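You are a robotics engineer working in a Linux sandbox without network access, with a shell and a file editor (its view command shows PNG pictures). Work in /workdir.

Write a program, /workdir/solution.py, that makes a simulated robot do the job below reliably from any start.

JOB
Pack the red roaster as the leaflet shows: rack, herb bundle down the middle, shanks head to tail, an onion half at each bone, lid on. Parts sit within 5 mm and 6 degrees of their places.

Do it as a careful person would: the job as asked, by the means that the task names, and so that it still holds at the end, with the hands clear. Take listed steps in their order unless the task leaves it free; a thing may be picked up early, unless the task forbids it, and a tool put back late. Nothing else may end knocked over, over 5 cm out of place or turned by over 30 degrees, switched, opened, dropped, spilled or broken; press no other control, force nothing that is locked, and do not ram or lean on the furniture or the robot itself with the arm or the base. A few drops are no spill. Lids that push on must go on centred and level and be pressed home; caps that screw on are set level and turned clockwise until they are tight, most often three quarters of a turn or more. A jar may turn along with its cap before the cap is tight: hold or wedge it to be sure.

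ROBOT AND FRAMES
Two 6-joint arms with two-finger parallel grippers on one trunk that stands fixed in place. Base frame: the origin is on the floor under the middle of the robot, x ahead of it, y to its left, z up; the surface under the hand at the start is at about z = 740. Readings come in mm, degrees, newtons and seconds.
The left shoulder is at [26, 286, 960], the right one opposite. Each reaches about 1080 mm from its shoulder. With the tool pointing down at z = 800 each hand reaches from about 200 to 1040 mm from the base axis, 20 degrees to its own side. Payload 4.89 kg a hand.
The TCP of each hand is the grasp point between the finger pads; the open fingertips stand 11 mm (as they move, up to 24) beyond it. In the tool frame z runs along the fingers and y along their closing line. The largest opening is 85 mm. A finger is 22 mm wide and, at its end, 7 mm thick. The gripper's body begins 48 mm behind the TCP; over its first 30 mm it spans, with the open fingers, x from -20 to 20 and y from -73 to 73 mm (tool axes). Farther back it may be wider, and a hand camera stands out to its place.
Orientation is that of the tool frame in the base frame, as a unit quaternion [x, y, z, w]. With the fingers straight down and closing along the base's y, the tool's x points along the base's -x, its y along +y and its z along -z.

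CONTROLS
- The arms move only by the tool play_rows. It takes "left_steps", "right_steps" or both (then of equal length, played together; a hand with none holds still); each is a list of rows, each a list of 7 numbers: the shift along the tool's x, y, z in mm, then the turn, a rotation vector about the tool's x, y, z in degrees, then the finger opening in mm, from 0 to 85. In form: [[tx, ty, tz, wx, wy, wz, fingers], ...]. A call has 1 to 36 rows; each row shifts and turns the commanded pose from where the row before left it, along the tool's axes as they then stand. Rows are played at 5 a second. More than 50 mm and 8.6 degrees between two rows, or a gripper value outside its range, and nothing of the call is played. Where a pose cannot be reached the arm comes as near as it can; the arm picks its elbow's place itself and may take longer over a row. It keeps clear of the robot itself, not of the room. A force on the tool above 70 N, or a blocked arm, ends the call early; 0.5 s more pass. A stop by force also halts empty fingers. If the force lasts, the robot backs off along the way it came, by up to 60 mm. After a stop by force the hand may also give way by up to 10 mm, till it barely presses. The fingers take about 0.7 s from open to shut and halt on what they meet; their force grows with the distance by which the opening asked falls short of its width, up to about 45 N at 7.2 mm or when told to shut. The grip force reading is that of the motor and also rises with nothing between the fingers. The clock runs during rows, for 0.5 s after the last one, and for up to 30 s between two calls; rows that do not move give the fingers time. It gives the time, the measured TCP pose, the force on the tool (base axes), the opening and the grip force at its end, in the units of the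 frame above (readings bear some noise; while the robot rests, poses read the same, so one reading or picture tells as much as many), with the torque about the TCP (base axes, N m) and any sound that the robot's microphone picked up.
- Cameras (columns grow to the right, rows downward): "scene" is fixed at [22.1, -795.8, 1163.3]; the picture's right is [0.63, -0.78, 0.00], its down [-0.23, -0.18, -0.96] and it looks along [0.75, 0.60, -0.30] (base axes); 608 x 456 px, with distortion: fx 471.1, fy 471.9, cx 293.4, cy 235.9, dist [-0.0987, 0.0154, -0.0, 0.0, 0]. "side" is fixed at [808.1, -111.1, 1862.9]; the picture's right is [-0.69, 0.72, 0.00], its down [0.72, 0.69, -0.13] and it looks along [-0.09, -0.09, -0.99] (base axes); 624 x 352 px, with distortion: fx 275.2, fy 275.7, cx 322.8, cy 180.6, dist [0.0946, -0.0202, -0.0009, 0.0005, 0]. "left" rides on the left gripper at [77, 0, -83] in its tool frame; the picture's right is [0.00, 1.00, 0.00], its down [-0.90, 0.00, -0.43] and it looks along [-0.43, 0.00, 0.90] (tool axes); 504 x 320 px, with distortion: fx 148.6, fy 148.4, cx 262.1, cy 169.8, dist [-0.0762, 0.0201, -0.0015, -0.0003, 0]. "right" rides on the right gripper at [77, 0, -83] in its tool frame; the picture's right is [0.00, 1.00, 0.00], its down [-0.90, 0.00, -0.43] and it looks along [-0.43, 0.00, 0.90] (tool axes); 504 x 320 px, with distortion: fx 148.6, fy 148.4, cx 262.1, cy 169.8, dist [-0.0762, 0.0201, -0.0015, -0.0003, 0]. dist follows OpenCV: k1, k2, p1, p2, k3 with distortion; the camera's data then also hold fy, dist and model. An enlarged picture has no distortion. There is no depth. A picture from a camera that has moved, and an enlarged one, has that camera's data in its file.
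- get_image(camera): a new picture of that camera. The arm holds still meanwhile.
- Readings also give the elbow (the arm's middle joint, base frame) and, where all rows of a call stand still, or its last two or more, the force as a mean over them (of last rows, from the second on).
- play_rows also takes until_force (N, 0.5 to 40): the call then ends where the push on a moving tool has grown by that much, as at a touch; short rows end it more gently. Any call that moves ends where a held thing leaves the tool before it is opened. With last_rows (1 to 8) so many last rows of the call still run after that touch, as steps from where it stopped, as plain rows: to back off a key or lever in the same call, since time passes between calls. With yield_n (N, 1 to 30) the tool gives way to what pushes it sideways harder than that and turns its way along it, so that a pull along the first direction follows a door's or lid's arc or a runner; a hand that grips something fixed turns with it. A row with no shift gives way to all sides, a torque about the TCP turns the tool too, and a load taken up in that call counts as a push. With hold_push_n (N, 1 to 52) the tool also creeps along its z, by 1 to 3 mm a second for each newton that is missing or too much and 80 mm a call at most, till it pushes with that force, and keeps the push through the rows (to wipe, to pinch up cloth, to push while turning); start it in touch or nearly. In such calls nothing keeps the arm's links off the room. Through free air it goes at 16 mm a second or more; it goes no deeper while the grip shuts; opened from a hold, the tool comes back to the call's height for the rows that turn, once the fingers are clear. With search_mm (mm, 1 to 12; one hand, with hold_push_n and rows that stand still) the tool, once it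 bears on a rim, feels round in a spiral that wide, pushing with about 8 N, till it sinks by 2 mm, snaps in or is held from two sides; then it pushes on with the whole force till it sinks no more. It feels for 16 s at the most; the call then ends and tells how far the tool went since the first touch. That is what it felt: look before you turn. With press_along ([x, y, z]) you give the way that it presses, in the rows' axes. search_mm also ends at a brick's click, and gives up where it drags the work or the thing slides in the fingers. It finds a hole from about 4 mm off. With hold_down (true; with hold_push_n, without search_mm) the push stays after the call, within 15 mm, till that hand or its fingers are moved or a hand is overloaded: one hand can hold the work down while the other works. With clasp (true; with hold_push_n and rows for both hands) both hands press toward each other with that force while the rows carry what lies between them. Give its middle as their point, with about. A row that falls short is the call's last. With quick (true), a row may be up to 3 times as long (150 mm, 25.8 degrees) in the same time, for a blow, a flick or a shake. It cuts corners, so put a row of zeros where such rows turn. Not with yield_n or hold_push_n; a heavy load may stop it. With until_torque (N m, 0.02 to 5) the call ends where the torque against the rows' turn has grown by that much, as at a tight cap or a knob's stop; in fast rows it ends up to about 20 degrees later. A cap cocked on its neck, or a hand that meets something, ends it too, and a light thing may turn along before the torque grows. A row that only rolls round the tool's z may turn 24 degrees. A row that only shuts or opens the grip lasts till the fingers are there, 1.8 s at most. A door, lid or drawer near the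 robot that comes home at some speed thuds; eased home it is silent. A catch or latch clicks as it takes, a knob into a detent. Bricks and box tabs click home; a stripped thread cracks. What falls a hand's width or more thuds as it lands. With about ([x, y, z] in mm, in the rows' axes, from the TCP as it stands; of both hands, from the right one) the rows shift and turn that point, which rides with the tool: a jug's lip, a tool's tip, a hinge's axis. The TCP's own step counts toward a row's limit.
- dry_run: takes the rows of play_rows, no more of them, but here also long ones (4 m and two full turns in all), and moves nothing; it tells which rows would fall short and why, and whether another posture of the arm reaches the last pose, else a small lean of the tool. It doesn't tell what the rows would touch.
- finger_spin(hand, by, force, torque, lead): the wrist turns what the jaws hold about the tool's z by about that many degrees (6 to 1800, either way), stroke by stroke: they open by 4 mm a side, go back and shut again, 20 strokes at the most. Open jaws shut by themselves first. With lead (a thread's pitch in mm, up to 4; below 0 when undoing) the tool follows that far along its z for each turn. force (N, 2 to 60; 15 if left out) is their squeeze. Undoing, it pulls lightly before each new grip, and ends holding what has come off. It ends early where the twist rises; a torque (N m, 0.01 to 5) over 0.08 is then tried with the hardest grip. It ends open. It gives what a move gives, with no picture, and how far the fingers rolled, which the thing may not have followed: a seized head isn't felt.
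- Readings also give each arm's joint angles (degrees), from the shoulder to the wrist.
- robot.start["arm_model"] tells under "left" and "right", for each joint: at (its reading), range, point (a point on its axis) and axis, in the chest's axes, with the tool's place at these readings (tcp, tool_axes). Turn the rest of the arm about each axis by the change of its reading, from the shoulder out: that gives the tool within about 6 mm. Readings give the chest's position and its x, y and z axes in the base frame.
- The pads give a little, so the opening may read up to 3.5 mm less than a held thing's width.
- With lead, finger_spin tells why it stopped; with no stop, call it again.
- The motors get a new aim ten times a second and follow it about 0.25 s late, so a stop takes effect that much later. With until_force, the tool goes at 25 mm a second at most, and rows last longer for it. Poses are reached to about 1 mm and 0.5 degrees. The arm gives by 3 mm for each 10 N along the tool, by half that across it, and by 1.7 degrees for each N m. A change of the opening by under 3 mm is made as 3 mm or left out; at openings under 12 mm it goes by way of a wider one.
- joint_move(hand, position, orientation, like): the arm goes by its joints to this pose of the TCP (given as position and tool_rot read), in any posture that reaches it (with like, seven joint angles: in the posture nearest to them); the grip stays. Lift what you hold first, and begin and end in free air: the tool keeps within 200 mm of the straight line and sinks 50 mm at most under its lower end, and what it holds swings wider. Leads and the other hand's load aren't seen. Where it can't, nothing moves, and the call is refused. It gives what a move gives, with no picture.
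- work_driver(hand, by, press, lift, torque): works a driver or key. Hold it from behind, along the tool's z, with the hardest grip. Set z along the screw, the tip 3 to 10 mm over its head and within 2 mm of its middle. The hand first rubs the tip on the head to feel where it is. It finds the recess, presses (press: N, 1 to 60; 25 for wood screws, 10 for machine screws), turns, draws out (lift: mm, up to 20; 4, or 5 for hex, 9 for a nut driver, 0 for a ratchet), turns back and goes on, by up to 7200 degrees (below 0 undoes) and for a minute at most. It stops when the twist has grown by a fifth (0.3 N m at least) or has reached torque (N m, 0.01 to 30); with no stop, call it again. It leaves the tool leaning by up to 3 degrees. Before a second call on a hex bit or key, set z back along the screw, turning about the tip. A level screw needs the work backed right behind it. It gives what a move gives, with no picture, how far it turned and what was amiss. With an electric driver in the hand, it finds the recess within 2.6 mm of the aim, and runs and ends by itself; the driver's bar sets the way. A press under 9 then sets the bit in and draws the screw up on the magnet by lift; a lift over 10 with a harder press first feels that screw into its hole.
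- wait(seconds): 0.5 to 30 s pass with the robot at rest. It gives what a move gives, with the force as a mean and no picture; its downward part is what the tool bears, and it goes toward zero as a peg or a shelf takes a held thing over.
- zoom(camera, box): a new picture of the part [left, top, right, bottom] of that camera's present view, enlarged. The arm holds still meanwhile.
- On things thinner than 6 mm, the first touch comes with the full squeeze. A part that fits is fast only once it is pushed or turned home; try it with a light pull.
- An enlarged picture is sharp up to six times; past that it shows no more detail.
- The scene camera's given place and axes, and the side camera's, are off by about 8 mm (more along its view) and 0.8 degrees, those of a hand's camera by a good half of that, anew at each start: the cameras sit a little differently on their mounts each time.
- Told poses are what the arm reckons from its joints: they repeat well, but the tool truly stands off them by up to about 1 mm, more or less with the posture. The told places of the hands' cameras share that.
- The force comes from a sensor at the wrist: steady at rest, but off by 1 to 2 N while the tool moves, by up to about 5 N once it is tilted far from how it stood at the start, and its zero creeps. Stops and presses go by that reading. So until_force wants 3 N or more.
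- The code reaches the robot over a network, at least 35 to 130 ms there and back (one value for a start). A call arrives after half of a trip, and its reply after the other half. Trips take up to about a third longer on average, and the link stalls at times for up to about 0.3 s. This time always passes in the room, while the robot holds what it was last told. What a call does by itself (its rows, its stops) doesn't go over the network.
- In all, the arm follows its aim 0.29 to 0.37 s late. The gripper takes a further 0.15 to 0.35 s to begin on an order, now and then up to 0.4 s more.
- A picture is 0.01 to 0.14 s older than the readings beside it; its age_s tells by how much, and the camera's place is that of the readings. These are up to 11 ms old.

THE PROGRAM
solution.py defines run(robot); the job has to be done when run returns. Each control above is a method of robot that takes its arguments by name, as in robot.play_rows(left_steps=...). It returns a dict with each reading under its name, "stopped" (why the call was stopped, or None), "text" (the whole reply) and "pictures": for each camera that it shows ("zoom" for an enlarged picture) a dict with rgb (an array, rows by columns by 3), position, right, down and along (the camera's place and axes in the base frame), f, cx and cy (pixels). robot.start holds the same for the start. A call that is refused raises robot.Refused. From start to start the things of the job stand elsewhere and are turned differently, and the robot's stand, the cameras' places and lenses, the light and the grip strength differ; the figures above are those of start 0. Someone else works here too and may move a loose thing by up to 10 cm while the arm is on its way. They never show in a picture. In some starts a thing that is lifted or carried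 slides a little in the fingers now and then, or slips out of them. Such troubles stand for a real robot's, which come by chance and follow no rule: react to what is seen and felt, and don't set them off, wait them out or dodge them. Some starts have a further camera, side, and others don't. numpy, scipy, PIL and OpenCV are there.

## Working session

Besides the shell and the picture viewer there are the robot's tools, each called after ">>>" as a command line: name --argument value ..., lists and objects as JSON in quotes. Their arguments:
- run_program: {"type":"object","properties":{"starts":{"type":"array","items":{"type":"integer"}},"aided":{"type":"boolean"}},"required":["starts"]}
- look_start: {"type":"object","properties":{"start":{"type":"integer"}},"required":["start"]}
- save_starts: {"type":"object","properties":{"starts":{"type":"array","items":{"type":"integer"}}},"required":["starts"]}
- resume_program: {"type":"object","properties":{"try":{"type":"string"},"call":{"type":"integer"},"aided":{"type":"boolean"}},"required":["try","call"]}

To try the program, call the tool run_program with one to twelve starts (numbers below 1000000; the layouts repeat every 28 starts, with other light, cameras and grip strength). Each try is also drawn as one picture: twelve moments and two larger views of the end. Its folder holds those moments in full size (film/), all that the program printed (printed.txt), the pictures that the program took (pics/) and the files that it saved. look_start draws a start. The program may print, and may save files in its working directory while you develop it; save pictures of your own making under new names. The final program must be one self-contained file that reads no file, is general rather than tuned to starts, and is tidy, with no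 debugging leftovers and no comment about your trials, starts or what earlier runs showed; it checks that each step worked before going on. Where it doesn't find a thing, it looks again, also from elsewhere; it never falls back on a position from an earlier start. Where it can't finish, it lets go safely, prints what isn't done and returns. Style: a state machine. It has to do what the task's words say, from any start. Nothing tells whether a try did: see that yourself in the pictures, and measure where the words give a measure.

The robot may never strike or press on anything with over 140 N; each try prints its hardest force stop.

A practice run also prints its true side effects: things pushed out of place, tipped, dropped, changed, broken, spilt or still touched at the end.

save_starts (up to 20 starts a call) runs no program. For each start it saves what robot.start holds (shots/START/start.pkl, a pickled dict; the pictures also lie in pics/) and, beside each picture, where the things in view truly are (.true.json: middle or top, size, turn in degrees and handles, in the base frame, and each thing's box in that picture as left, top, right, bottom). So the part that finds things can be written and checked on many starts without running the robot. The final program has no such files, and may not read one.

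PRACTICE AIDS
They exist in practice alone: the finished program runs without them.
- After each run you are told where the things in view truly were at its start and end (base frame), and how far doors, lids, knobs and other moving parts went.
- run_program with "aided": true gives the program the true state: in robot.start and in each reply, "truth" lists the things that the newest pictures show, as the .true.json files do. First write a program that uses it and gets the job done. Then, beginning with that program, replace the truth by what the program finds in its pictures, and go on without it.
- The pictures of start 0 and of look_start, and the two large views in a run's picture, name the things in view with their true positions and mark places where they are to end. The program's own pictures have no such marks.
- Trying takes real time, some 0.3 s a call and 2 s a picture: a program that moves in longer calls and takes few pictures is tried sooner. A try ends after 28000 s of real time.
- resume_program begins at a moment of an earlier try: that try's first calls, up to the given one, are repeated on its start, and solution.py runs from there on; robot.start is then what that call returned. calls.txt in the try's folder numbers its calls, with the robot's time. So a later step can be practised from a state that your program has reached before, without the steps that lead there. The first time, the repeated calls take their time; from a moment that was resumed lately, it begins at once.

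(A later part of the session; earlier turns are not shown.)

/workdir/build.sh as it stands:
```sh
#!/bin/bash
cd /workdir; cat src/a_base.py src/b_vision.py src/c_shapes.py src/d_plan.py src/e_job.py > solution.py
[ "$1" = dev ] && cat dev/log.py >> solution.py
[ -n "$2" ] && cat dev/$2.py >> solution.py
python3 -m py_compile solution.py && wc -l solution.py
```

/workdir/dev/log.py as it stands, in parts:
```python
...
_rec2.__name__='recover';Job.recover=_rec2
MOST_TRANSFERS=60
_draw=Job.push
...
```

```bash
cd /workdir; cut -c1-200 $(ls -d runs/05*_start368 | tail -1)/log.txt | grep -v "stock \|in: \|roaster (\|refit rack" | head -60
```

```text
RECOVER t=0 call 0 pic 0  left
TAKE_STOCK t=0 call 0 pic 0  left
   scan [995.  70.] 240 left 11s ['shank ERR(1.4,0.8,-0.3 y-0.2 t0)', 'shank ERR(1.7,0.9,-0.6 y-0.2 t0)', 'onion half ERR(1.4,1.2,-0.7 y0.0 t0)', 'onion half ERR(1.7,1.0,-1.3 y0.0 t0)', 'herb bundle E
   scan [ 835. -364.] 240 right 17s ['roaster ERR(-0.6,-0.3,-0.0 y-0.2 t0)', 'lid ERR(-0.6,-0.1,-1.4 y-0.3 t0)', 'rack ERR(-0.6,-0.1,0.2 y-0.3 t0)']
INSPECT t=161 call 9 pic 4  right
CHOOSE t=168 call 13 pic 6  right
MEASURE t=168 call 13 pic 6 herb bundle right
   refit herb bundle True NOTLEVEL (1059.4,59.3,760.1 y-15.0 p17.1 r-2.3)  ERR(1.4,1.3,0.1 y-2.0 t18) share 0.92 free (1059.4,59.3,760.1 y-15.0 p17.1 r-2.3)
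MAKE_PLAN t=179 call 18 pic 8 herb bundle left
   plan hold (-43.3,0.0,15.5 y0.0 p-54.0 r0.0) w19.5 goal (812.4,-63.9,759.0 y0.0 p17.1 r0.0) margins 8 8 room 12.0/12.0
GRASP t=179 call 18 pic 8 herb bundle left
    #20 l 16 rows ask 35.5 -> [1024.5, 71.5, 847.0] F [-0.8, -0.5, 0.9] w 35.2 f 0.0 
   fit1 herb bundle pic 8 share 0.92 delta [-2.5 -0.2  0.2 -0.   0.   0.1]  ERR(-0.9,1.8,1.1 y-2.0 t18) guess  ERR(1.4,1.3,0.1 y-2.0 t18)
    #22 l 24 rows ask 35.5 -> [1024.9, 69.6, 787.3] F [-1.8, -1.6, 0.4] w 35.2 f 0.1 
    #23 l 18 rows ask 35.5 -> [1024.4, 69.3, 778.3] F [-1.4, -1.7, 2.1] w 35.2 f 0.1 stopped in row 18 (left hand): the force on the tool changed by as much as was asked; the 
    #25 l 3 rows ask 15.0 -> [1024.5, 69.3, 779.3] F [-1.5, -2.2, 1.2] w 18.8 f 15.8 
CARRY t=199 call 25 pic 9 herb bundle left
   fit1 herb bundle pic 9 share 0.97 delta [ 1.3  0.  -0.3 -0.   0.6 -0.4]  ERR(1.4,0.5,0.6 y-1.4 t17) guess  ERR(0.3,0.5,1.3 y-0.9 t17)
SET_DOWN t=204 call 28 pic 10 herb bundle left
    #30 l 10 rows ask 15.0 -> [776.1, -63.4, 784.5] F [-0.6, -0.8, 0.1] w 18.8 f 15.7 
    #31 l 23 rows ask 15.0 -> [774.9, -64.1, 777.1] F [-1.1, -1.3, 1.1] w 18.8 f 15.0 stopped in row 13 (left hand): the force on the tool changed by as much as was asked; the 
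   rests -1.1 over; off [ 1.6 -0.2  0.2 -0.2 -0.6  0.1]  ERR(0.4,0.0,0.2 y-0.9 t15)
    #32 l 3 rows ask 35.8 -> [775.0, -64.1, 777.1] F [-1.0, -1.2, 0.8] w 36.0 f 0.0 
   let go at (811.4,-64.0,758.2 y0.1 p16.6 r0.2)  ERR(3.4,0.0,9.2 y0.1 t0)
CHOOSE t=218 call 34 pic 10 herb bundle left
MEASURE t=218 call 34 pic 10 herb bundle left
   refit herb bundle True level (808.2,-63.7,749.0 y0.1 p0.0 r-0.0)  ERR(0.2,0.3,-0.0 y0.1 t0) share 0.89 free (808.3,-63.9,748.5 y0.2 p-0.0 r-0.0) flat 0.83
MAKE_PLAN t=228 call 39 pic 12 herb bundle right
   plan hold (-0.0,0.0,19.3 y0.0 p-0.0 r0.0) w19.5 goal (882.5,-261.6,762.2 y-0.1 p0.0 r0.0) margins 8 8 room 12.0/12.0
GRASP t=228 call 39 pic 12 herb bundle right
    #41 r 21 rows ask 35.5 -> [808.5, -63.3, 828.1] F [-0.2, 0.4, 0.6] w 35.2 f 0.2 
   fit1 herb bundle pic 12 share 0.94 delta [ 0.  -0.2  0.1 -0.   0.   0.3]  ERR(0.3,0.1,0.1 y0.4 t0) guess  ERR(0.2,0.3,-0.0 y0.1 t0)
    #43 r 24 rows ask 35.5 -> [808.7, -63.1, 767.9] F [-0.4, 0.1, 0.4] w 35.2 f 0.1 
    #44 r 18 rows ask 35.5 -> [808.5, -63.0, 762.6] F [0.0, -0.1, 1.2] w 35.2 f 0.0 stopped in row 12 (right hand): the force on the tool changed by as much as was asked; the
    #46 r 3 rows ask 15.0 -> [808.3, -62.9, 764.3] F [0.1, 0.4, 0.2] w 18.8 f 15.8 
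CARRY t=246 call 46 pic 13 herb bundle right
   fit1 herb bundle pic 13 share 0.93 delta [ 1.6  0.9 -2.8  0.  -2.4  0.5]  ERR(1.9,1.3,-2.9 y0.4 t1) guess  ERR(0.3,0.4,-0.1 y-0.1 t1)
   fit1 roaster pic 14 share 0.99 delta [-0.4  0.3  0.  -0.   0.  -0. ]  ERR(-0.9,0.7,0.0 y-0.1 t0) guess  ERR(-0.5,0.4,0.0 y-0.1 t0)
   fit1 roaster pic 14 share 0.99 delta [-1.  -0.3  0.  -0.   0.  -0.1]  ERR(-0.8,0.7,0.0 y-0.1 t0) guess  ERR(0.1,1.0,0.0 y0.0 t0)
   fit1 roaster pic 14 share 0.16 delta [ 1.6 -4.   0.   0.  -0.  -7.1]  ERR(-16.8,100.1,0.0 y16.9 t0) guess  ERR(-19.9,103.0,0.0 y24.0 t0)
SET_DOWN t=251 call 50 pic 15 herb bundle right
    #52 r 10 rows ask 15.0 -> [882.0, -261.6, 783.5] F [-0.5, 0.3, 0.7] w 18.8 f 14.9 
    #53 r 23 rows ask 15.0 -> [883.3, -261.4, 777.3] F [-0.2, 0.0, 1.5] w 18.4 f 14.5 stopped in row 12 (right hand): the force on the tool changed by as much as was asked; the
   rests -0.2 over; off [-0.7  0.2  0.2  0.  -0.   0. ]  ERR(0.2,-0.4,-1.0 y-0.1 t9)
    #54 r 3 rows ask 35.4 -> [883.2, -261.4, 777.3] F [-0.1, 0.1, 0.9] w 35.6 f 0.0 
   let go at (883.2,-261.4,762.0 y-0.1 p0.0 r0.0)  ERR(0.2,-1.4,-0.0 y-0.1 t0)
INSPECT t=265 call 56 pic 15 herb bundle right
   refit herb bundle True level (882.8,-259.7,762.2 y-0.1 p0.0 r0.0)  ERR(-0.2,0.3,0.2 y-0.1 t0) share 0.97 free (883.1,-259.7,761.8 y-0.1 p2.1 r0.0) flat 0.98
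FINISH t=268 call 60 pic 17 herb bundle right
Not in place: left shank, right shank, far onion half, near onion half, lid
END t=272 real 163 setbacks 0 transfers 2 pics 17
```

```bash
cd /workdir && cp -r src src_v9 && sed -i 's/^MOST_TRANSFERS=60/MOST_TRANSFERS=36/' dev/log.py && ./build.sh dev
```

```text
2153 solution.py
```

>>> run_program --starts '[372,373,374,375,376,377,378,379,380,381,382,383]' --aided true

```text
start 372: the program ran to its end; ended at 539 s after 257 calls; force stops 0; side effects: none; picture: runs/058_start372/film.png
truly, at the start (base frame, mm): red roaster middle [753.0, -275.0, 784.0], turned -92.0 degrees; roasting rack middle [805.0, -66.0, 771.0], turned -92.0 degrees; seared lamb shank middle [653.0, 221.0, 762.0], turned -7.0 degrees; red onion half middle [802.0, 170.0, 766.0], turned -165.0 degrees; seared lamb shank middle [693.0, 64.0, 778.0], turned 0.0 degrees; red onion half middle [815.0, 64.0, 766.0], turned -90.0 degrees; herb bundle middle [941.0, 150.0, 761.0], turned -135.0 degrees; red roaster lid middle [761.0, -483.0, 770.0], turned -90.0 degrees; white prep board middle [785.0, 103.0, 746.0], turned -90.0 degrees
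truly, at the end (base frame, mm): red roaster middle [753.0, -275.0, 784.0], turned -92.0 degrees; roasting rack middle [752.0, -275.0, 775.0], turned -92.0 degrees; seared lamb shank middle [780.0, -318.0, 779.0], turned 178.0 degrees; red onion half middle [681.0, -312.0, 767.0], turned 38.0 degrees; seared lamb shank middle [726.0, -233.0, 779.0], turned 0.0 degrees; red onion half middle [824.0, -239.0, 767.0], turned -63.0 degrees; herb bundle middle [754.0, -275.0, 762.0], turned -92.0 degrees; red roaster lid middle [753.0, -276.0, 850.0], turned -92.0 degrees
The roaster is packed.

start 373: the program ran to its end; ended at 856 s after 391 calls; force stops 0; side effects: none; picture: runs/058_start373/film.png
truly, at the start (base frame, mm): red roaster middle [754.0, -318.0, 784.0], turned -90.0 degrees; roasting rack middle [783.0, -129.0, 771.0], turned -91.0 degrees; seared lamb shank middle [696.0, 95.0, 778.0], turned 0.0 degrees; red onion half middle [800.0, 92.0, 766.0], turned 2.0 degrees; seared lamb shank middle [696.0, 17.0, 778.0], turned 0.0 degrees; red onion half middle [818.0, 17.0, 766.0], turned -90.0 degrees; herb bundle middle [942.0, 58.0, 761.0], turned -55.0 degrees; red roaster lid middle [824.0, -527.0, 770.0], turned -87.0 degrees; white prep board middle [788.0, 56.0, 746.0], turned -90.0 degrees
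truly, at the end (base frame, mm): red roaster middle [754.0, -318.0, 784.0], turned -90.0 degrees; roasting rack middle [754.0, -318.0, 775.0], turned 90.0 degrees; seared lamb shank middle [781.0, -360.0, 779.0], turned 178.0 degrees; red onion half middle [684.0, -354.0, 767.0], turned 60.0 degrees; seared lamb shank middle [726.0, -276.0, 779.0], turned 1.0 degrees; red onion half middle [824.0, -281.0, 767.0], turned -61.0 degrees; herb bundle middle [755.0, -318.0, 762.0], turned -90.0 degrees; red roaster lid middle [754.0, -318.0, 850.0], turned -90.0 degrees
The herb bundle is not where it was.
The roaster is packed.

start 374: the program ran to its end; ended at 747 s after 337 calls; force stops 0; side effects: none; picture: runs/058_start374/film.png
truly, at the start (base frame, mm): red roaster middle [779.0, -176.0, 784.0], turned -90.0 degrees; roasting rack middle [805.0, 15.0, 771.0], turned -93.0 degrees; seared lamb shank middle [717.0, 237.0, 778.0], turned 166.0 degrees; red onion half middle [845.0, 254.0, 766.0], turned -70.0 degrees; seared lamb shank middle [762.0, 152.0, 778.0], turned -1.0 degrees; red onion half middle [908.0, 157.0, 766.0], turned 146.0 degrees; herb bundle middle [924.0, 267.0, 761.0], turned 38.0 degrees; red roaster lid middle [800.0, -388.0, 770.0], turned -85.0 degrees; white prep board middle [840.0, 196.0, 746.0], turned -89.0 degrees
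truly, at the end (base frame, mm): red roaster middle [779.0, -176.0, 784.0], turned -90.0 degrees; roasting rack middle [778.0, -174.0, 775.0], turned -90.0 degrees; seared lamb shank middle [807.0, -218.0, 779.0], turned -179.0 degrees; red onion half middle [849.0, -138.0, 767.0], turned -65.0 degrees; seared lamb shank middle [750.0, -134.0, 779.0], turned 1.0 degrees; red onion half middle [709.0, -214.0, 767.0], turned 157.0 degrees; herb bundle middle [779.0, -176.0, 762.0], turned 90.0 degrees; red roaster lid middle [780.0, -175.0, 850.0], turned -90.0 degrees
The roaster is packed.

start 375: the program ran to its end; ended at 574 s after 277 calls; force stops 0; side effects: none; picture: runs/058_start375/film.png
truly, at the start (base frame, mm): red roaster middle [838.0, -180.0, 784.0], turned -91.0 degrees; roasting rack middle [816.0, 18.0, 771.0], turned -87.0 degrees; seared lamb shank middle [691.0, 276.0, 778.0], turned 122.0 degrees; red onion half middle [901.0, 242.0, 766.0], turned 102.0 degrees; seared lamb shank middle [729.0, 155.0, 778.0], turned 1.0 degrees; red onion half middle [851.0, 158.0, 766.0], turned -89.0 degrees; herb bundle middle [982.0, 132.0, 761.0], turned 96.0 degrees; red roaster lid middle [824.0, -392.0, 770.0], turned -89.0 degrees; white prep board middle [820.0, 197.0, 746.0], turned -89.0 degrees
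truly, at the end (base frame, mm): red roaster middle [838.0, -180.0, 784.0], turned -91.0 degrees; roasting rack middle [838.0, -180.0, 775.0], turned -92.0 degrees; seared lamb shank middle [864.0, -223.0, 779.0], turned 178.0 degrees; red onion half middle [767.0, -217.0, 767.0], turned 110.0 degrees; seared lamb shank middle [811.0, -140.0, 779.0], turned -2.0 degrees; red onion half middle [909.0, -145.0, 767.0], turned -76.0 degrees; herb bundle middle [838.0, -181.0, 762.0], turned 88.0 degrees; red roaster lid middle [839.0, -181.0, 850.0], turned -92.0 degrees
The roaster is packed.

start 376: the program ran to its end; ended at 525 s after 267 calls; force stops 0; side effects: none; picture: runs/058_start376/film.png
truly, at the start (base frame, mm): red roaster middle [791.0, -268.0, 784.0], turned -92.0 degrees; roasting rack middle [817.0, -73.0, 771.0], turned -92.0 degrees; seared lamb shank middle [705.0, 143.0, 778.0], turned 1.0 degrees; red onion half middle [820.0, 132.0, 766.0], turned 91.0 degrees; seared lamb shank middle [625.0, -24.0, 766.0], turned -88.0 degrees; red onion half middle [765.0, 72.0, 766.0], turned -90.0 degrees; herb bundle middle [948.0, 59.0, 761.0], turned 58.0 degrees; red roaster lid middle [787.0, -480.0, 770.0], turned -90.0 degrees; white prep board middle [797.0, 106.0, 746.0], turned -89.0 degrees
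truly, at the end (base frame, mm): red roaster middle [791.0, -268.0, 784.0], turned -92.0 degrees; roasting rack middle [790.0, -267.0, 775.0], turned -92.0 degrees; seared lamb shank middle [817.0, -312.0, 779.0], turned 179.0 degrees; red onion half middle [862.0, -233.0, 767.0], turned 75.0 degrees; seared lamb shank middle [765.0, -225.0, 779.0], turned -2.0 degrees; red onion half middle [719.0, -303.0, 767.0], turned -65.0 degrees; herb bundle middle [790.0, -268.0, 762.0], turned 87.0 degrees; red roaster lid middle [791.0, -268.0, 850.0], turned -92.0 degrees
The roaster is packed.

start 377: the program ran to its end; ended at 554 s after 259 calls; force stops 0; side effects: none; picture: runs/058_start377/film.png
truly, at the start (base frame, mm): red roaster middle [791.0, -161.0, 784.0], turned -89.0 degrees; roasting rack middle [765.0, 21.0, 771.0], turned -90.0 degrees; seared lamb shank middle [687.0, 247.0, 778.0], turned -2.0 degrees; red onion half middle [806.0, 262.0, 766.0], turned -122.0 degrees; seared lamb shank middle [642.0, 177.0, 778.0], turned 179.0 degrees; red onion half middle [836.0, 155.0, 766.0], turned -100.0 degrees; herb bundle middle [926.0, 201.0, 761.0], turned -71.0 degrees; red roaster lid middle [784.0, -385.0, 770.0], turned -102.0 degrees; white prep board middle [777.0, 205.0, 746.0], turned -92.0 degrees
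truly, at the end (base frame, mm): red roaster middle [791.0, -161.0, 784.0], turned -89.0 degrees; roasting rack middle [790.0, -161.0, 775.0], turned -89.0 degrees; seared lamb shank middle [762.0, -121.0, 779.0], turned 2.0 degrees; red onion half middle [721.0, -199.0, 767.0], turned -118.0 degrees; seared lamb shank middle [819.0, -202.0, 779.0], turned -180.0 degrees; red onion half middle [859.0, -122.0, 767.0], turned -92.0 degrees; herb bundle middle [790.0, -161.0, 762.0], turned -89.0 degrees; red roaster lid middle [790.0, -161.0, 850.0], turned -89.0 degrees
The roaster is packed.

start 378: the program ran to its end; ended at 653 s after 317 calls; force stops 0; side effects: none; picture: runs/058_start378/film.png
truly, at the start (base frame, mm): red roaster middle [825.0, -187.0, 784.0], turned -90.0 degrees; roasting rack middle [792.0, 23.0, 771.0], turned -80.0 degrees; seared lamb shank middle [732.0, 251.0, 778.0], turned -2.0 degrees; red onion half middle [903.0, 255.0, 766.0], turned 151.0 degrees; seared lamb shank middle [730.0, 173.0, 778.0], turned -2.0 degrees; red onion half middle [872.0, 171.0, 766.0], turned 171.0 degrees; herb bundle middle [1033.0, 223.0, 749.0], turned 176.0 degrees; red roaster lid middle [772.0, -397.0, 770.0], turned -88.0 degrees; white prep board middle [823.0, 210.0, 746.0], turned -92.0 degrees
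truly, at the end (base frame, mm): red roaster middle [825.0, -187.0, 784.0], turned -90.0 degrees; roasting rack middle [826.0, -188.0, 775.0], turned -90.0 degrees; seared lamb shank middle [851.0, -230.0, 779.0], turned -179.0 degrees; red onion half middle [754.0, -226.0, 767.0], turned -88.0 degrees; seared lamb shank middle [797.0, -146.0, 779.0], turned 1.0 degrees; red onion half middle [895.0, -151.0, 767.0], turned -179.0 degrees; herb bundle middle [825.0, -189.0, 762.0], turned 90.0 degrees; red roaster lid middle [825.0, -189.0, 850.0], turned -90.0 degrees
The onion half is not where it was.
The roaster is packed.

start 379: the program ran to its end; ended at 684 s after 330 calls; force stops 0; side effects: none; picture: runs/058_start379/film.png
truly, at the start (base frame, mm): red roaster middle [849.0, -129.0, 784.0], turned -88.0 degrees; roasting rack middle [895.0, 65.0, 771.0], turned -86.0 degrees; seared lamb shank middle [826.0, 288.0, 778.0], turned -2.0 degrees; red onion half middle [948.0, 284.0, 766.0], turned -92.0 degrees; seared lamb shank middle [824.0, 210.0, 778.0], turned -2.0 degrees; red onion half middle [945.0, 206.0, 766.0], turned -92.0 degrees; herb bundle middle [1021.0, 226.0, 761.0], turned 141.0 degrees; red roaster lid middle [878.0, -345.0, 770.0], turned -92.0 degrees
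truly, at the end (base frame, mm): red roaster middle [849.0, -129.0, 784.0], turned -88.0 degrees; roasting rack middle [849.0, -128.0, 775.0], turned -88.0 degrees; seared lamb shank middle [880.0, -170.0, 779.0], turned 180.0 degrees; red onion half middle [780.0, -168.0, 767.0], turned -85.0 degrees; seared lamb shank middle [819.0, -89.0, 779.0], turned 1.0 degrees; red onion half middle [918.0, -87.0, 767.0], turned -86.0 degrees; herb bundle middle [849.0, -130.0, 762.0], turned 91.0 degrees; red roaster lid middle [849.0, -129.0, 850.0], turned -88.0 degrees
The onion half is not where it was.
The roaster is packed.

start 380: the program ran to its end; ended at 846 s after 401 calls; force stops 0; side effects: none; picture: runs/058_start380/film.png
truly, at the start (base frame, mm): red roaster middle [839.0, -309.0, 784.0], turned -91.0 degrees; roasting rack middle [835.0, -125.0, 771.0], turned -90.0 degrees; seared lamb shank middle [742.0, 101.0, 778.0], turned 119.0 degrees; red onion half middle [877.0, 81.0, 766.0], turned -90.0 degrees; seared lamb shank middle [647.0, -72.0, 761.0], turned -74.0 degrees; red onion half middle [877.0, 3.0, 766.0], turned -90.0 degrees; herb bundle middle [973.0, 21.0, 761.0], turned 59.0 degrees; red roaster lid middle [801.0, -532.0, 770.0], turned 94.0 degrees; white prep board middle [847.0, 42.0, 746.0], turned -90.0 degrees
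truly, at the end (base frame, mm): red roaster middle [839.0, -309.0, 784.0], turned -91.0 degrees; roasting rack middle [838.0, -309.0, 775.0], turned 90.0 degrees; seared lamb shank middle [811.0, -268.0, 779.0], turned -1.0 degrees; red onion half middle [768.0, -346.0, 767.0], turned -60.0 degrees; seared lamb shank middle [868.0, -351.0, 779.0], turned 177.0 degrees; red onion half middle [909.0, -272.0, 767.0], turned -56.0 degrees; herb bundle middle [839.0, -309.0, 762.0], turned 89.0 degrees; red roaster lid middle [839.0, -309.0, 850.0], turned 89.0 degrees
The roaster is packed.

start 381: the program ran to its end; ended at 770 s after 359 calls; force stops 0; side effects: none; picture: runs/058_start381/film.png
truly, at the start (base frame, mm): red roaster middle [821.0, -163.0, 784.0], turned -88.0 degrees; roasting rack middle [822.0, 25.0, 771.0], turned -90.0 degrees; seared lamb shank middle [757.0, 282.0, 778.0], turned 117.0 degrees; red onion half middle [912.0, 262.0, 766.0], turned 63.0 degrees; seared lamb shank middle [744.0, 170.0, 778.0], turned 1.0 degrees; red onion half middle [862.0, 148.0, 766.0], turned -177.0 degrees; herb bundle middle [980.0, 151.0, 761.0], turned -92.0 degrees; red roaster lid middle [781.0, -395.0, 770.0], turned -91.0 degrees; white prep board middle [835.0, 211.0, 746.0], turned -89.0 degrees
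truly, at the end (base frame, mm): red roaster middle [821.0, -163.0, 784.0], turned -88.0 degrees; roasting rack middle [821.0, -162.0, 775.0], turned -87.0 degrees; seared lamb shank middle [852.0, -205.0, 779.0], turned -177.0 degrees; red onion half middle [889.0, -123.0, 767.0], turned 69.0 degrees; seared lamb shank middle [792.0, -123.0, 779.0], turned 3.0 degrees; red onion half middle [754.0, -204.0, 767.0], turned -168.0 degrees; herb bundle middle [821.0, -164.0, 762.0], turned -88.0 degrees; red roaster lid middle [821.0, -164.0, 850.0], turned -87.0 degrees
The roaster is packed.

start 382: the program ran to its end; ended at 442 s after 219 calls; force stops 0; side effects: none; picture: runs/058_start382/film.png
truly, at the start (base frame, mm): red roaster middle [773.0, -315.0, 784.0], turned -87.0 degrees; roasting rack middle [761.0, -123.0, 771.0], turned -90.0 degrees; seared lamb shank middle [696.0, 139.0, 778.0], turned 85.0 degrees; red onion half middle [811.0, 97.0, 766.0], turned -88.0 degrees; seared lamb shank middle [692.0, 16.0, 778.0], turned 2.0 degrees; red onion half middle [833.0, 6.0, 766.0], turned 48.0 degrees; herb bundle middle [931.0, 112.0, 761.0], turned 82.0 degrees; red roaster lid middle [788.0, -525.0, 770.0], turned -88.0 degrees; white prep board middle [782.0, 57.0, 746.0], turned -88.0 degrees
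truly, at the end (base frame, mm): red roaster middle [773.0, -315.0, 784.0], turned -87.0 degrees; roasting rack middle [771.0, -316.0, 775.0], turned 93.0 degrees; seared lamb shank middle [803.0, -355.0, 779.0], turned -177.0 degrees; red onion half middle [704.0, -355.0, 767.0], turned -6.0 degrees; seared lamb shank middle [743.0, -274.0, 779.0], turned 3.0 degrees; red onion half middle [840.0, -273.0, 767.0], turned 86.0 degrees; herb bundle middle [773.0, -315.0, 762.0], turned 93.0 degrees; red roaster lid middle [773.0, -315.0, 850.0], turned -87.0 degrees
The roaster is packed.

start 383: the program ran to its end; ended at 606 s after 280 calls; force stops 0; side effects: none; picture: runs/058_start383/film.png
truly, at the start (base frame, mm): red roaster middle [804.0, -219.0, 784.0], turned -92.0 degrees; roasting rack middle [853.0, -22.0, 771.0], turned -90.0 degrees; seared lamb shank middle [804.0, 200.0, 778.0], turned 87.0 degrees; red onion half middle [881.0, 194.0, 766.0], turned -88.0 degrees; seared lamb shank middle [669.0, 30.0, 765.0], turned -96.0 degrees; red onion half middle [883.0, 116.0, 766.0], turned -88.0 degrees; herb bundle middle [956.0, 119.0, 761.0], turned 156.0 degrees; red roaster lid middle [828.0, -430.0, 770.0], turned -88.0 degrees; white prep board middle [852.0, 154.0, 746.0], turned -88.0 degrees
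truly, at the end (base frame, mm): red roaster middle [804.0, -219.0, 784.0], turned -92.0 degrees; roasting rack middle [804.0, -219.0, 775.0], turned -93.0 degrees; seared lamb shank middle [830.0, -261.0, 779.0], turned 180.0 degrees; red onion half middle [732.0, -254.0, 767.0], turned -75.0 degrees; seared lamb shank middle [776.0, -176.0, 779.0], turned -3.0 degrees; red onion half middle [875.0, -184.0, 767.0], turned -76.0 degrees; herb bundle middle [804.0, -219.0, 762.0], turned 88.0 degrees; red roaster lid middle [805.0, -219.0, 850.0], turned -92.0 degrees
The roaster is packed.
```

```bash
cd /workdir; B=$(ls runs | tail -1 | cut -c1-3); python3 dev/judge.py runs/${B}_* | cut -c1-200; python3 dev/sum.py runs/${B}_* | sed 's/scan(\])//g' | grep -E "^==|<|END" | cut -c1-200
```

```text
058_start372  bundle 1.0/0 shank 1.1/0 shank 0.5/2 onion 1.6/0 onion 0.5/0 rack 1.0/0 lid 1.0/0
058_start373  bundle 1.0/0 shank 1.4/2 shank 1.0/1 onion 2.0/0 onion 1.0/0 rack 0.0/0 lid 0.0/0
058_start374  bundle 0.0/0 shank 1.0/1 shank 1.4/1 onion 0.0/0 onion 0.0/0 rack 2.2/0 lid 1.4/0
058_start375  bundle 1.0/1 shank 2.0/1 shank 1.5/1 onion 0.4/0 onion 1.8/0 rack 0.0/1 lid 1.4/1
058_start376  bundle 1.0/1 shank 2.1/1 shank 1.2/0 onion 0.6/0 onion 0.9/0 rack 1.4/0 lid 0.0/0
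058_start377  bundle 1.0/0 shank 0.6/1 shank 0.9/1 onion 1.4/0 onion 1.3/0 rack 1.0/0 lid 1.0/0
058_start378  bundle 2.0/0 shank 2.8/1 shank 0.0/1 onion 1.4/0 onion 2.0/0 rack 1.4/0 lid 2.0/0
058_start379  bundle 1.0/1 shank 1.9/2 shank 0.6/1 onion 1.5/0 onion 1.6/0 rack 1.0/0 lid 0.0/0
058_start380  bundle 0.0/0 shank 0.9/0 shank 1.8/2 onion 0.4/0 onion 0.7/0 rack 1.0/1 lid 0.0/0
058_start381  bundle 1.0/0 shank 2.6/1 shank 0.4/1 onion 0.8/0 onion 1.7/0 rack 1.0/1 lid 1.0/1
058_start382  bundle 0.0/0 shank 0.5/0 shank 1.5/0 onion 1.9/0 onion 1.0/0 rack 2.2/0 lid 0.0/0
058_start383  bundle 0.0/0 shank 0.6/2 shank 1.8/1 onion 0.9/0 onion 0.6/0 rack 0.0/1 lid 1.0/0
('herb bundle', 0) mean [-0.  -0.4 -0.2] sd [0.6 0.6 0.4] max 2.0
('seared lamb shank', 28) mean [-0.1 -1.1 -0.2] sd [1.1 0.6 1.3] max 2.8
('seared lamb shank', -28) mean [-0.3  0.3  0.3] sd [0.6 0.8 0.9] max 1.8
('red onion half', -70) mean [-0.3  0.3  0. ] sd [0.7 1.1 0. ] max 2.0
('red onion half', 70) mean [-0.3 -0.3  0. ] sd [0.5 0.9 0. ] max 2.0
('roasting rack', 0) mean [-0.5  0.3  0. ] sd [0.8 0.8 0.6] max 2.2
('red roaster lid', 0) mean [ 0.2 -0.3  0. ] sd [0.6 0.7 0.4] max 2.0
== runs/058_start372
c236 p70 lid m[ -1.1,-0.1,-0.0 y-0.3 t0] x-0.0 room 12.0/12.0 R g0.96 f42.0 h0.1 =7 <The roaster is packed.>
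END t=538 real 712 setbacks 0 transfers 10 pics 75
== runs/058_start373
c80 p27 herb m[ -1.5,-0.5,-0.0 y-0.3 t0] x-0.0 room 12.0/12.0 R g0.94 <the fingers have not closed on the herb bundle as they should> =1
c99 p32 herb m[LOST  -18.5,-69.5,-0.0 y-6.3 t0] <The herb bundle is not where it was.> scan('herb bundle ERR(-1.3,-0.7,1.2 y-0.3 t0)']) =1
c161 p52 shank m[ -1.2,0.1,0.0 y-0.4 t0] x7.0 room 12.0/1.3 R g0.90 f17.9 <SLIP after 6.3s moved [  39.2 -241.6  117.2] carry> <SOUND ['heard: thud']> <the held thing left the tool> scan('shank ERR(-0
c180 p59 shank m[~ -0.7,1.8,1.2 y-0.2 t62] x-14.0 room 12.0/12.0 R g0.91 f17.7 <SLIP after 1.9s moved [ -0.6   0.6 114. ] carry> <the held thing left the tool> scan('shank ERR(-3.1,-1.2,-0.3 y0.3 t110
c219 p70 shank m[~ -2.3,1.6,-0.4 y-0.8 t150] x-24.0 room 11.9/12.0 R g0.84 f18.3 <SLIP after 2.3s moved [  0.1  -0.3 127.7] carry> <SOUND ['heard: thud']> <the held thing left the tool> scan('shank ER
c305 p92 onion m[ -1.2,-0.1,0.0 y0.0 t0] x-2.1 room 12.0/1.0 R g0.80 f28.2 <SLIP after 1.7s moved [-0.2 -0.3 93.2] carry> <the held thing left the tool> scan('onion half ERR(-0.6,-0.5,0.8 y0.0 t0)']) 
c370 p113 lid m[ -1.2,-0.0,0.0 y-0.1 t0] x-0.0 room 12.0/12.0 R g1.00 f30.0 h0.1 =7 <The roaster is packed.>
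END t=856 real 1252 setbacks 5 transfers 17 pics 118
== runs/058_start374
c130 p41 shank m[ 0.9,0.7,0.0 y-0.7 t0] x-24.0 room 12.0/12.0 R g0.99 f18.7 <SLIP after 1.9s moved [  0.9   0.3 100.9] carry> <the held thing left the tool> scan('shank ERR(1.4,0.2,-2.0 y-0.2 t138)'])
c316 p89 lid m[ -0.4,-0.5,-0.0 y-0.7 t0] x-0.0 room 12.0/12.0 R g0.99 f40.5 h5.2 =7 <The roaster is packed.>
END t=747 real 1059 setbacks 1 transfers 14 pics 94
== runs/058_start375
c256 p74 lid m[ 0.2,-0.8,0.0 y-0.5 t0] x-0.0 room 12.0/12.0 R g0.99 f33.0 h-0.2 =7 <The roaster is packed.>
END t=574 real 775 setbacks 0 transfers 11 pics 79
== runs/058_start376
c246 p84 lid m[ -0.4,-0.4,-0.0 y-0.3 t0] x-0.0 room 12.0/12.0 R g0.97 f35.7 h-0.1 =7 <The roaster is packed.>
END t=525 real 726 setbacks 0 transfers 9 pics 89
== runs/058_start377
c238 p70 lid m[ -1.4,-0.4,0.0 y0.2 t0] x-0.0 room 12.0/12.0 R g1.00 f42.5 h0.0 =7 <The roaster is packed.>
END t=554 real 715 setbacks 0 transfers 10 pics 75
== runs/058_start378
c37 p17 rack m[ -0.2,-0.6,-0.0 y-0.6 t0] x-79.0 room 12.0/3.2 R g0.95 f34.8 c0.89 <SLIP after 6.5s moved [  33.5 -196.8   38.7] set_down> <the held thing left the tool> scan('rack ERR(-0.1,-0.8,-0.3 y
c198 p61 onion m[ 1.1,0.2,0.0 y0.0 t0] x0.0 room 12.0/12.0 L g0.83 f20.5 <SLIP after 1.7s moved [ 0.3 -0.2 97.2] carry> <the held thing left the tool> scan('onion half ERR(0.2,-0.6,-1.7 y0.0 t0)']) =5
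c219 p68 onion m[ 0.1,-0.7,0.0 y0.0 t0] x-0.0 room 12.0/12.0 L g0.84 <the fingers have not closed on the onion half as they should> =5
c238 p73 onion m[LOST  72.1,21.3,0.0 y0.0 t0] <The onion half is not where it was.> scan('onion half ERR(-0.0,-0.4,0.4 y0.0 t0)']) =5
c252 p79 onion m[ 0.5,-0.3,0.0 y0.0 t0] x-1.6 room 12.0/12.0 L g0.93 f20.2 <SLIP after 4.3s moved [ -54.2 -146.3  130.9] carry> <SOUND ['heard: thud']> <the held thing left the tool> scan('onion half 
c296 p93 lid m[ -0.2,-1.5,-0.0 y0.1 t0] x-0.0 room 12.0/12.0 R g0.96 f35.0 h-0.2 =7 <The roaster is packed.>
END t=653 real 863 setbacks 4 transfers 13 pics 98
== runs/058_start379
c256 p71 onion m[ -0.4,0.8,0.0 y0.0 t0] x-2.1 room 12.0/1.0 R g0.97 <the fingers have not closed on the onion half as they should> =5
c274 p76 onion m[LOST  54.6,0.8,0.0 y0.0 t0] <The onion half is not where it was.> scan('onion half ERR(-0.4,-0.4,-1.3 y0.0 t0)']) =5
c309 p89 lid m[ -2.0,-0.1,-0.0 y-0.6 t0] x-0.0 room 12.0/12.0 R g0.99 f32.5 h0.0 =7 <The roaster is packed.>
END t=684 real 932 setbacks 1 transfers 14 pics 94
== runs/058_start380
c88 p31 herb m[ 0.2,0.8,-0.0 y0.0 t0] x-0.0 room 12.0/12.0 R g0.95 f12.6 c0.93 h-0.4 =2 scan('shank ERR(143.2,-170.4,58.3 y96.6 t81)']) !shankLOST[143.3,-170.5,58.3 y96.6 t81] <the shank is not where 
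c167 p54 shank m[ -0.4,0.3,0.0 y-0.2 t0] x4.0 room 12.0/0.5 R g0.94 f17.7 <SLIP after 2.4s moved [ -0.5  -0.2 127.9] carry> <SOUND ['heard: thud']> <the held thing left the tool> scan('shank ERR(0.5,-
c205 p65 shank m[~ -0.4,1.2,0.4 y-0.2 t62] x-14.0 room 12.0/12.0 R g0.96 f16.8 <SLIP after 1.6s moved [-0.1  0.  85.3] carry> <the held thing left the tool> scan('shank ERR(-0.2,0.1,-2.2 y0.5 t0)']) =
c227 p72 shank m[ -0.3,1.2,0.0 y0.8 t0] x4.0 room 12.0/0.5 R g0.96 f18.5 <SLIP after 1.8s moved [  0.1   0.  109.2] carry> <the held thing left the tool> scan('shank ERR(0.2,0.4,-0.0 y0.2 t0)']) =2
c247 p79 shank m[ 0.4,1.2,0.0 y0.2 t0] x4.0 room 12.0/0.4 R g0.94 f18.5 <SLIP after 2.0s moved [ -0.5  -0.3 119.5] carry> <the held thing left the tool> scan('shank ERR(-0.1,-0.2,-0.5 y0.7 t0)']) =2
c380 p118 lid m[ -1.0,-0.2,-0.0 y-0.6 t0] x-0.0 room 12.0/12.0 R g0.90 f34.6 h-0.3 =7 <The roaster is packed.>
END t=846 real 1170 setbacks 5 transfers 17 pics 123
== runs/058_start381
c131 p41 shank m[ 1.1,1.7,0.0 y-0.3 t0] x-24.0 room 12.0/12.0 L g0.81 f21.0 <SLIP after 2.4s moved [  0.    0.3 123.8] carry> <the held thing left the tool> scan('shank ERR(0.4,1.8,-1.1 y0.9 t0)']) =3
c200 p59 onion m[ 0.7,1.5,0.0 y0.0 t0] x0.0 room 12.0/12.0 L g0.83 f14.3 <SLIP after 2.3s moved [  0.4   0.7 131.1] carry> <SOUND ['heard: thud']> <the held thing left the tool> scan('onion half ERR(0
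c220 p66 onion m[ 0.6,1.4,-0.0 y0.0 t0] x-0.0 room 12.0/12.0 L g0.82 f14.5 c0.83 <SLIP after 6.4s moved [-111.4 -123.9   57.9] set_down> <SOUND ['heard: thud']> <the held thing left the tool> scan('on
c312 p92 lid m[ -0.3,-0.8,-0.0 y0.2 t0] x-0.0 room 12.0/12.0 R g0.99 f23.7 h17.6 <the lid met something over its place> h9.6 =6
c338 p97 lid m[ -0.1,-0.2,0.0 y-0.2 t0] x-0.0 room 12.0/12.0 R g0.99 f23.9 h2.6 =7 <The roaster is packed.>
END t=770 real 1059 setbacks 4 transfers 14 pics 102
== runs/058_start382
c198 p62 lid m[ -2.7,1.4,-0.0 y-0.3 t0] x-0.0 room 12.0/12.0 R g0.96 f39.7 h0.0 =7 <The roaster is packed.>
END t=442 real 585 setbacks 0 transfers 8 pics 67
== runs/058_start383
c259 p74 lid m[ -1.5,-0.7,0.0 y-0.0 t0] x-0.0 room 12.0/12.0 R g0.99 f38.6 h-0.1 =7 <The roaster is packed.>
END t=606 real 797 setbacks 0 transfers 11 pics 79
```

```bash
cd /workdir && ./build.sh && wc -l solution.py && awk 'length>100' solution.py | wc -l && python3 -c "import ast;ast.parse(open('solution.py').read())" && grep -n -i -E "trial|start [0-9]|earlier run|debug|open\(|pickle|truth" solution.py | head -30; cat build.sh; diff -r src src_v9 && echo same
```

```text
2040 solution.py
2040 solution.py
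0
#!/bin/bash
cd /workdir; cat src/a_base.py src/b_vision.py src/c_shapes.py src/d_plan.py src/e_job.py > solution.py
[ "$1" = dev ] && cat dev/log.py >> solution.py
[ -n "$2" ] && cat dev/$2.py >> solution.py
python3 -m py_compile solution.py && wc -l solution.py
same
```

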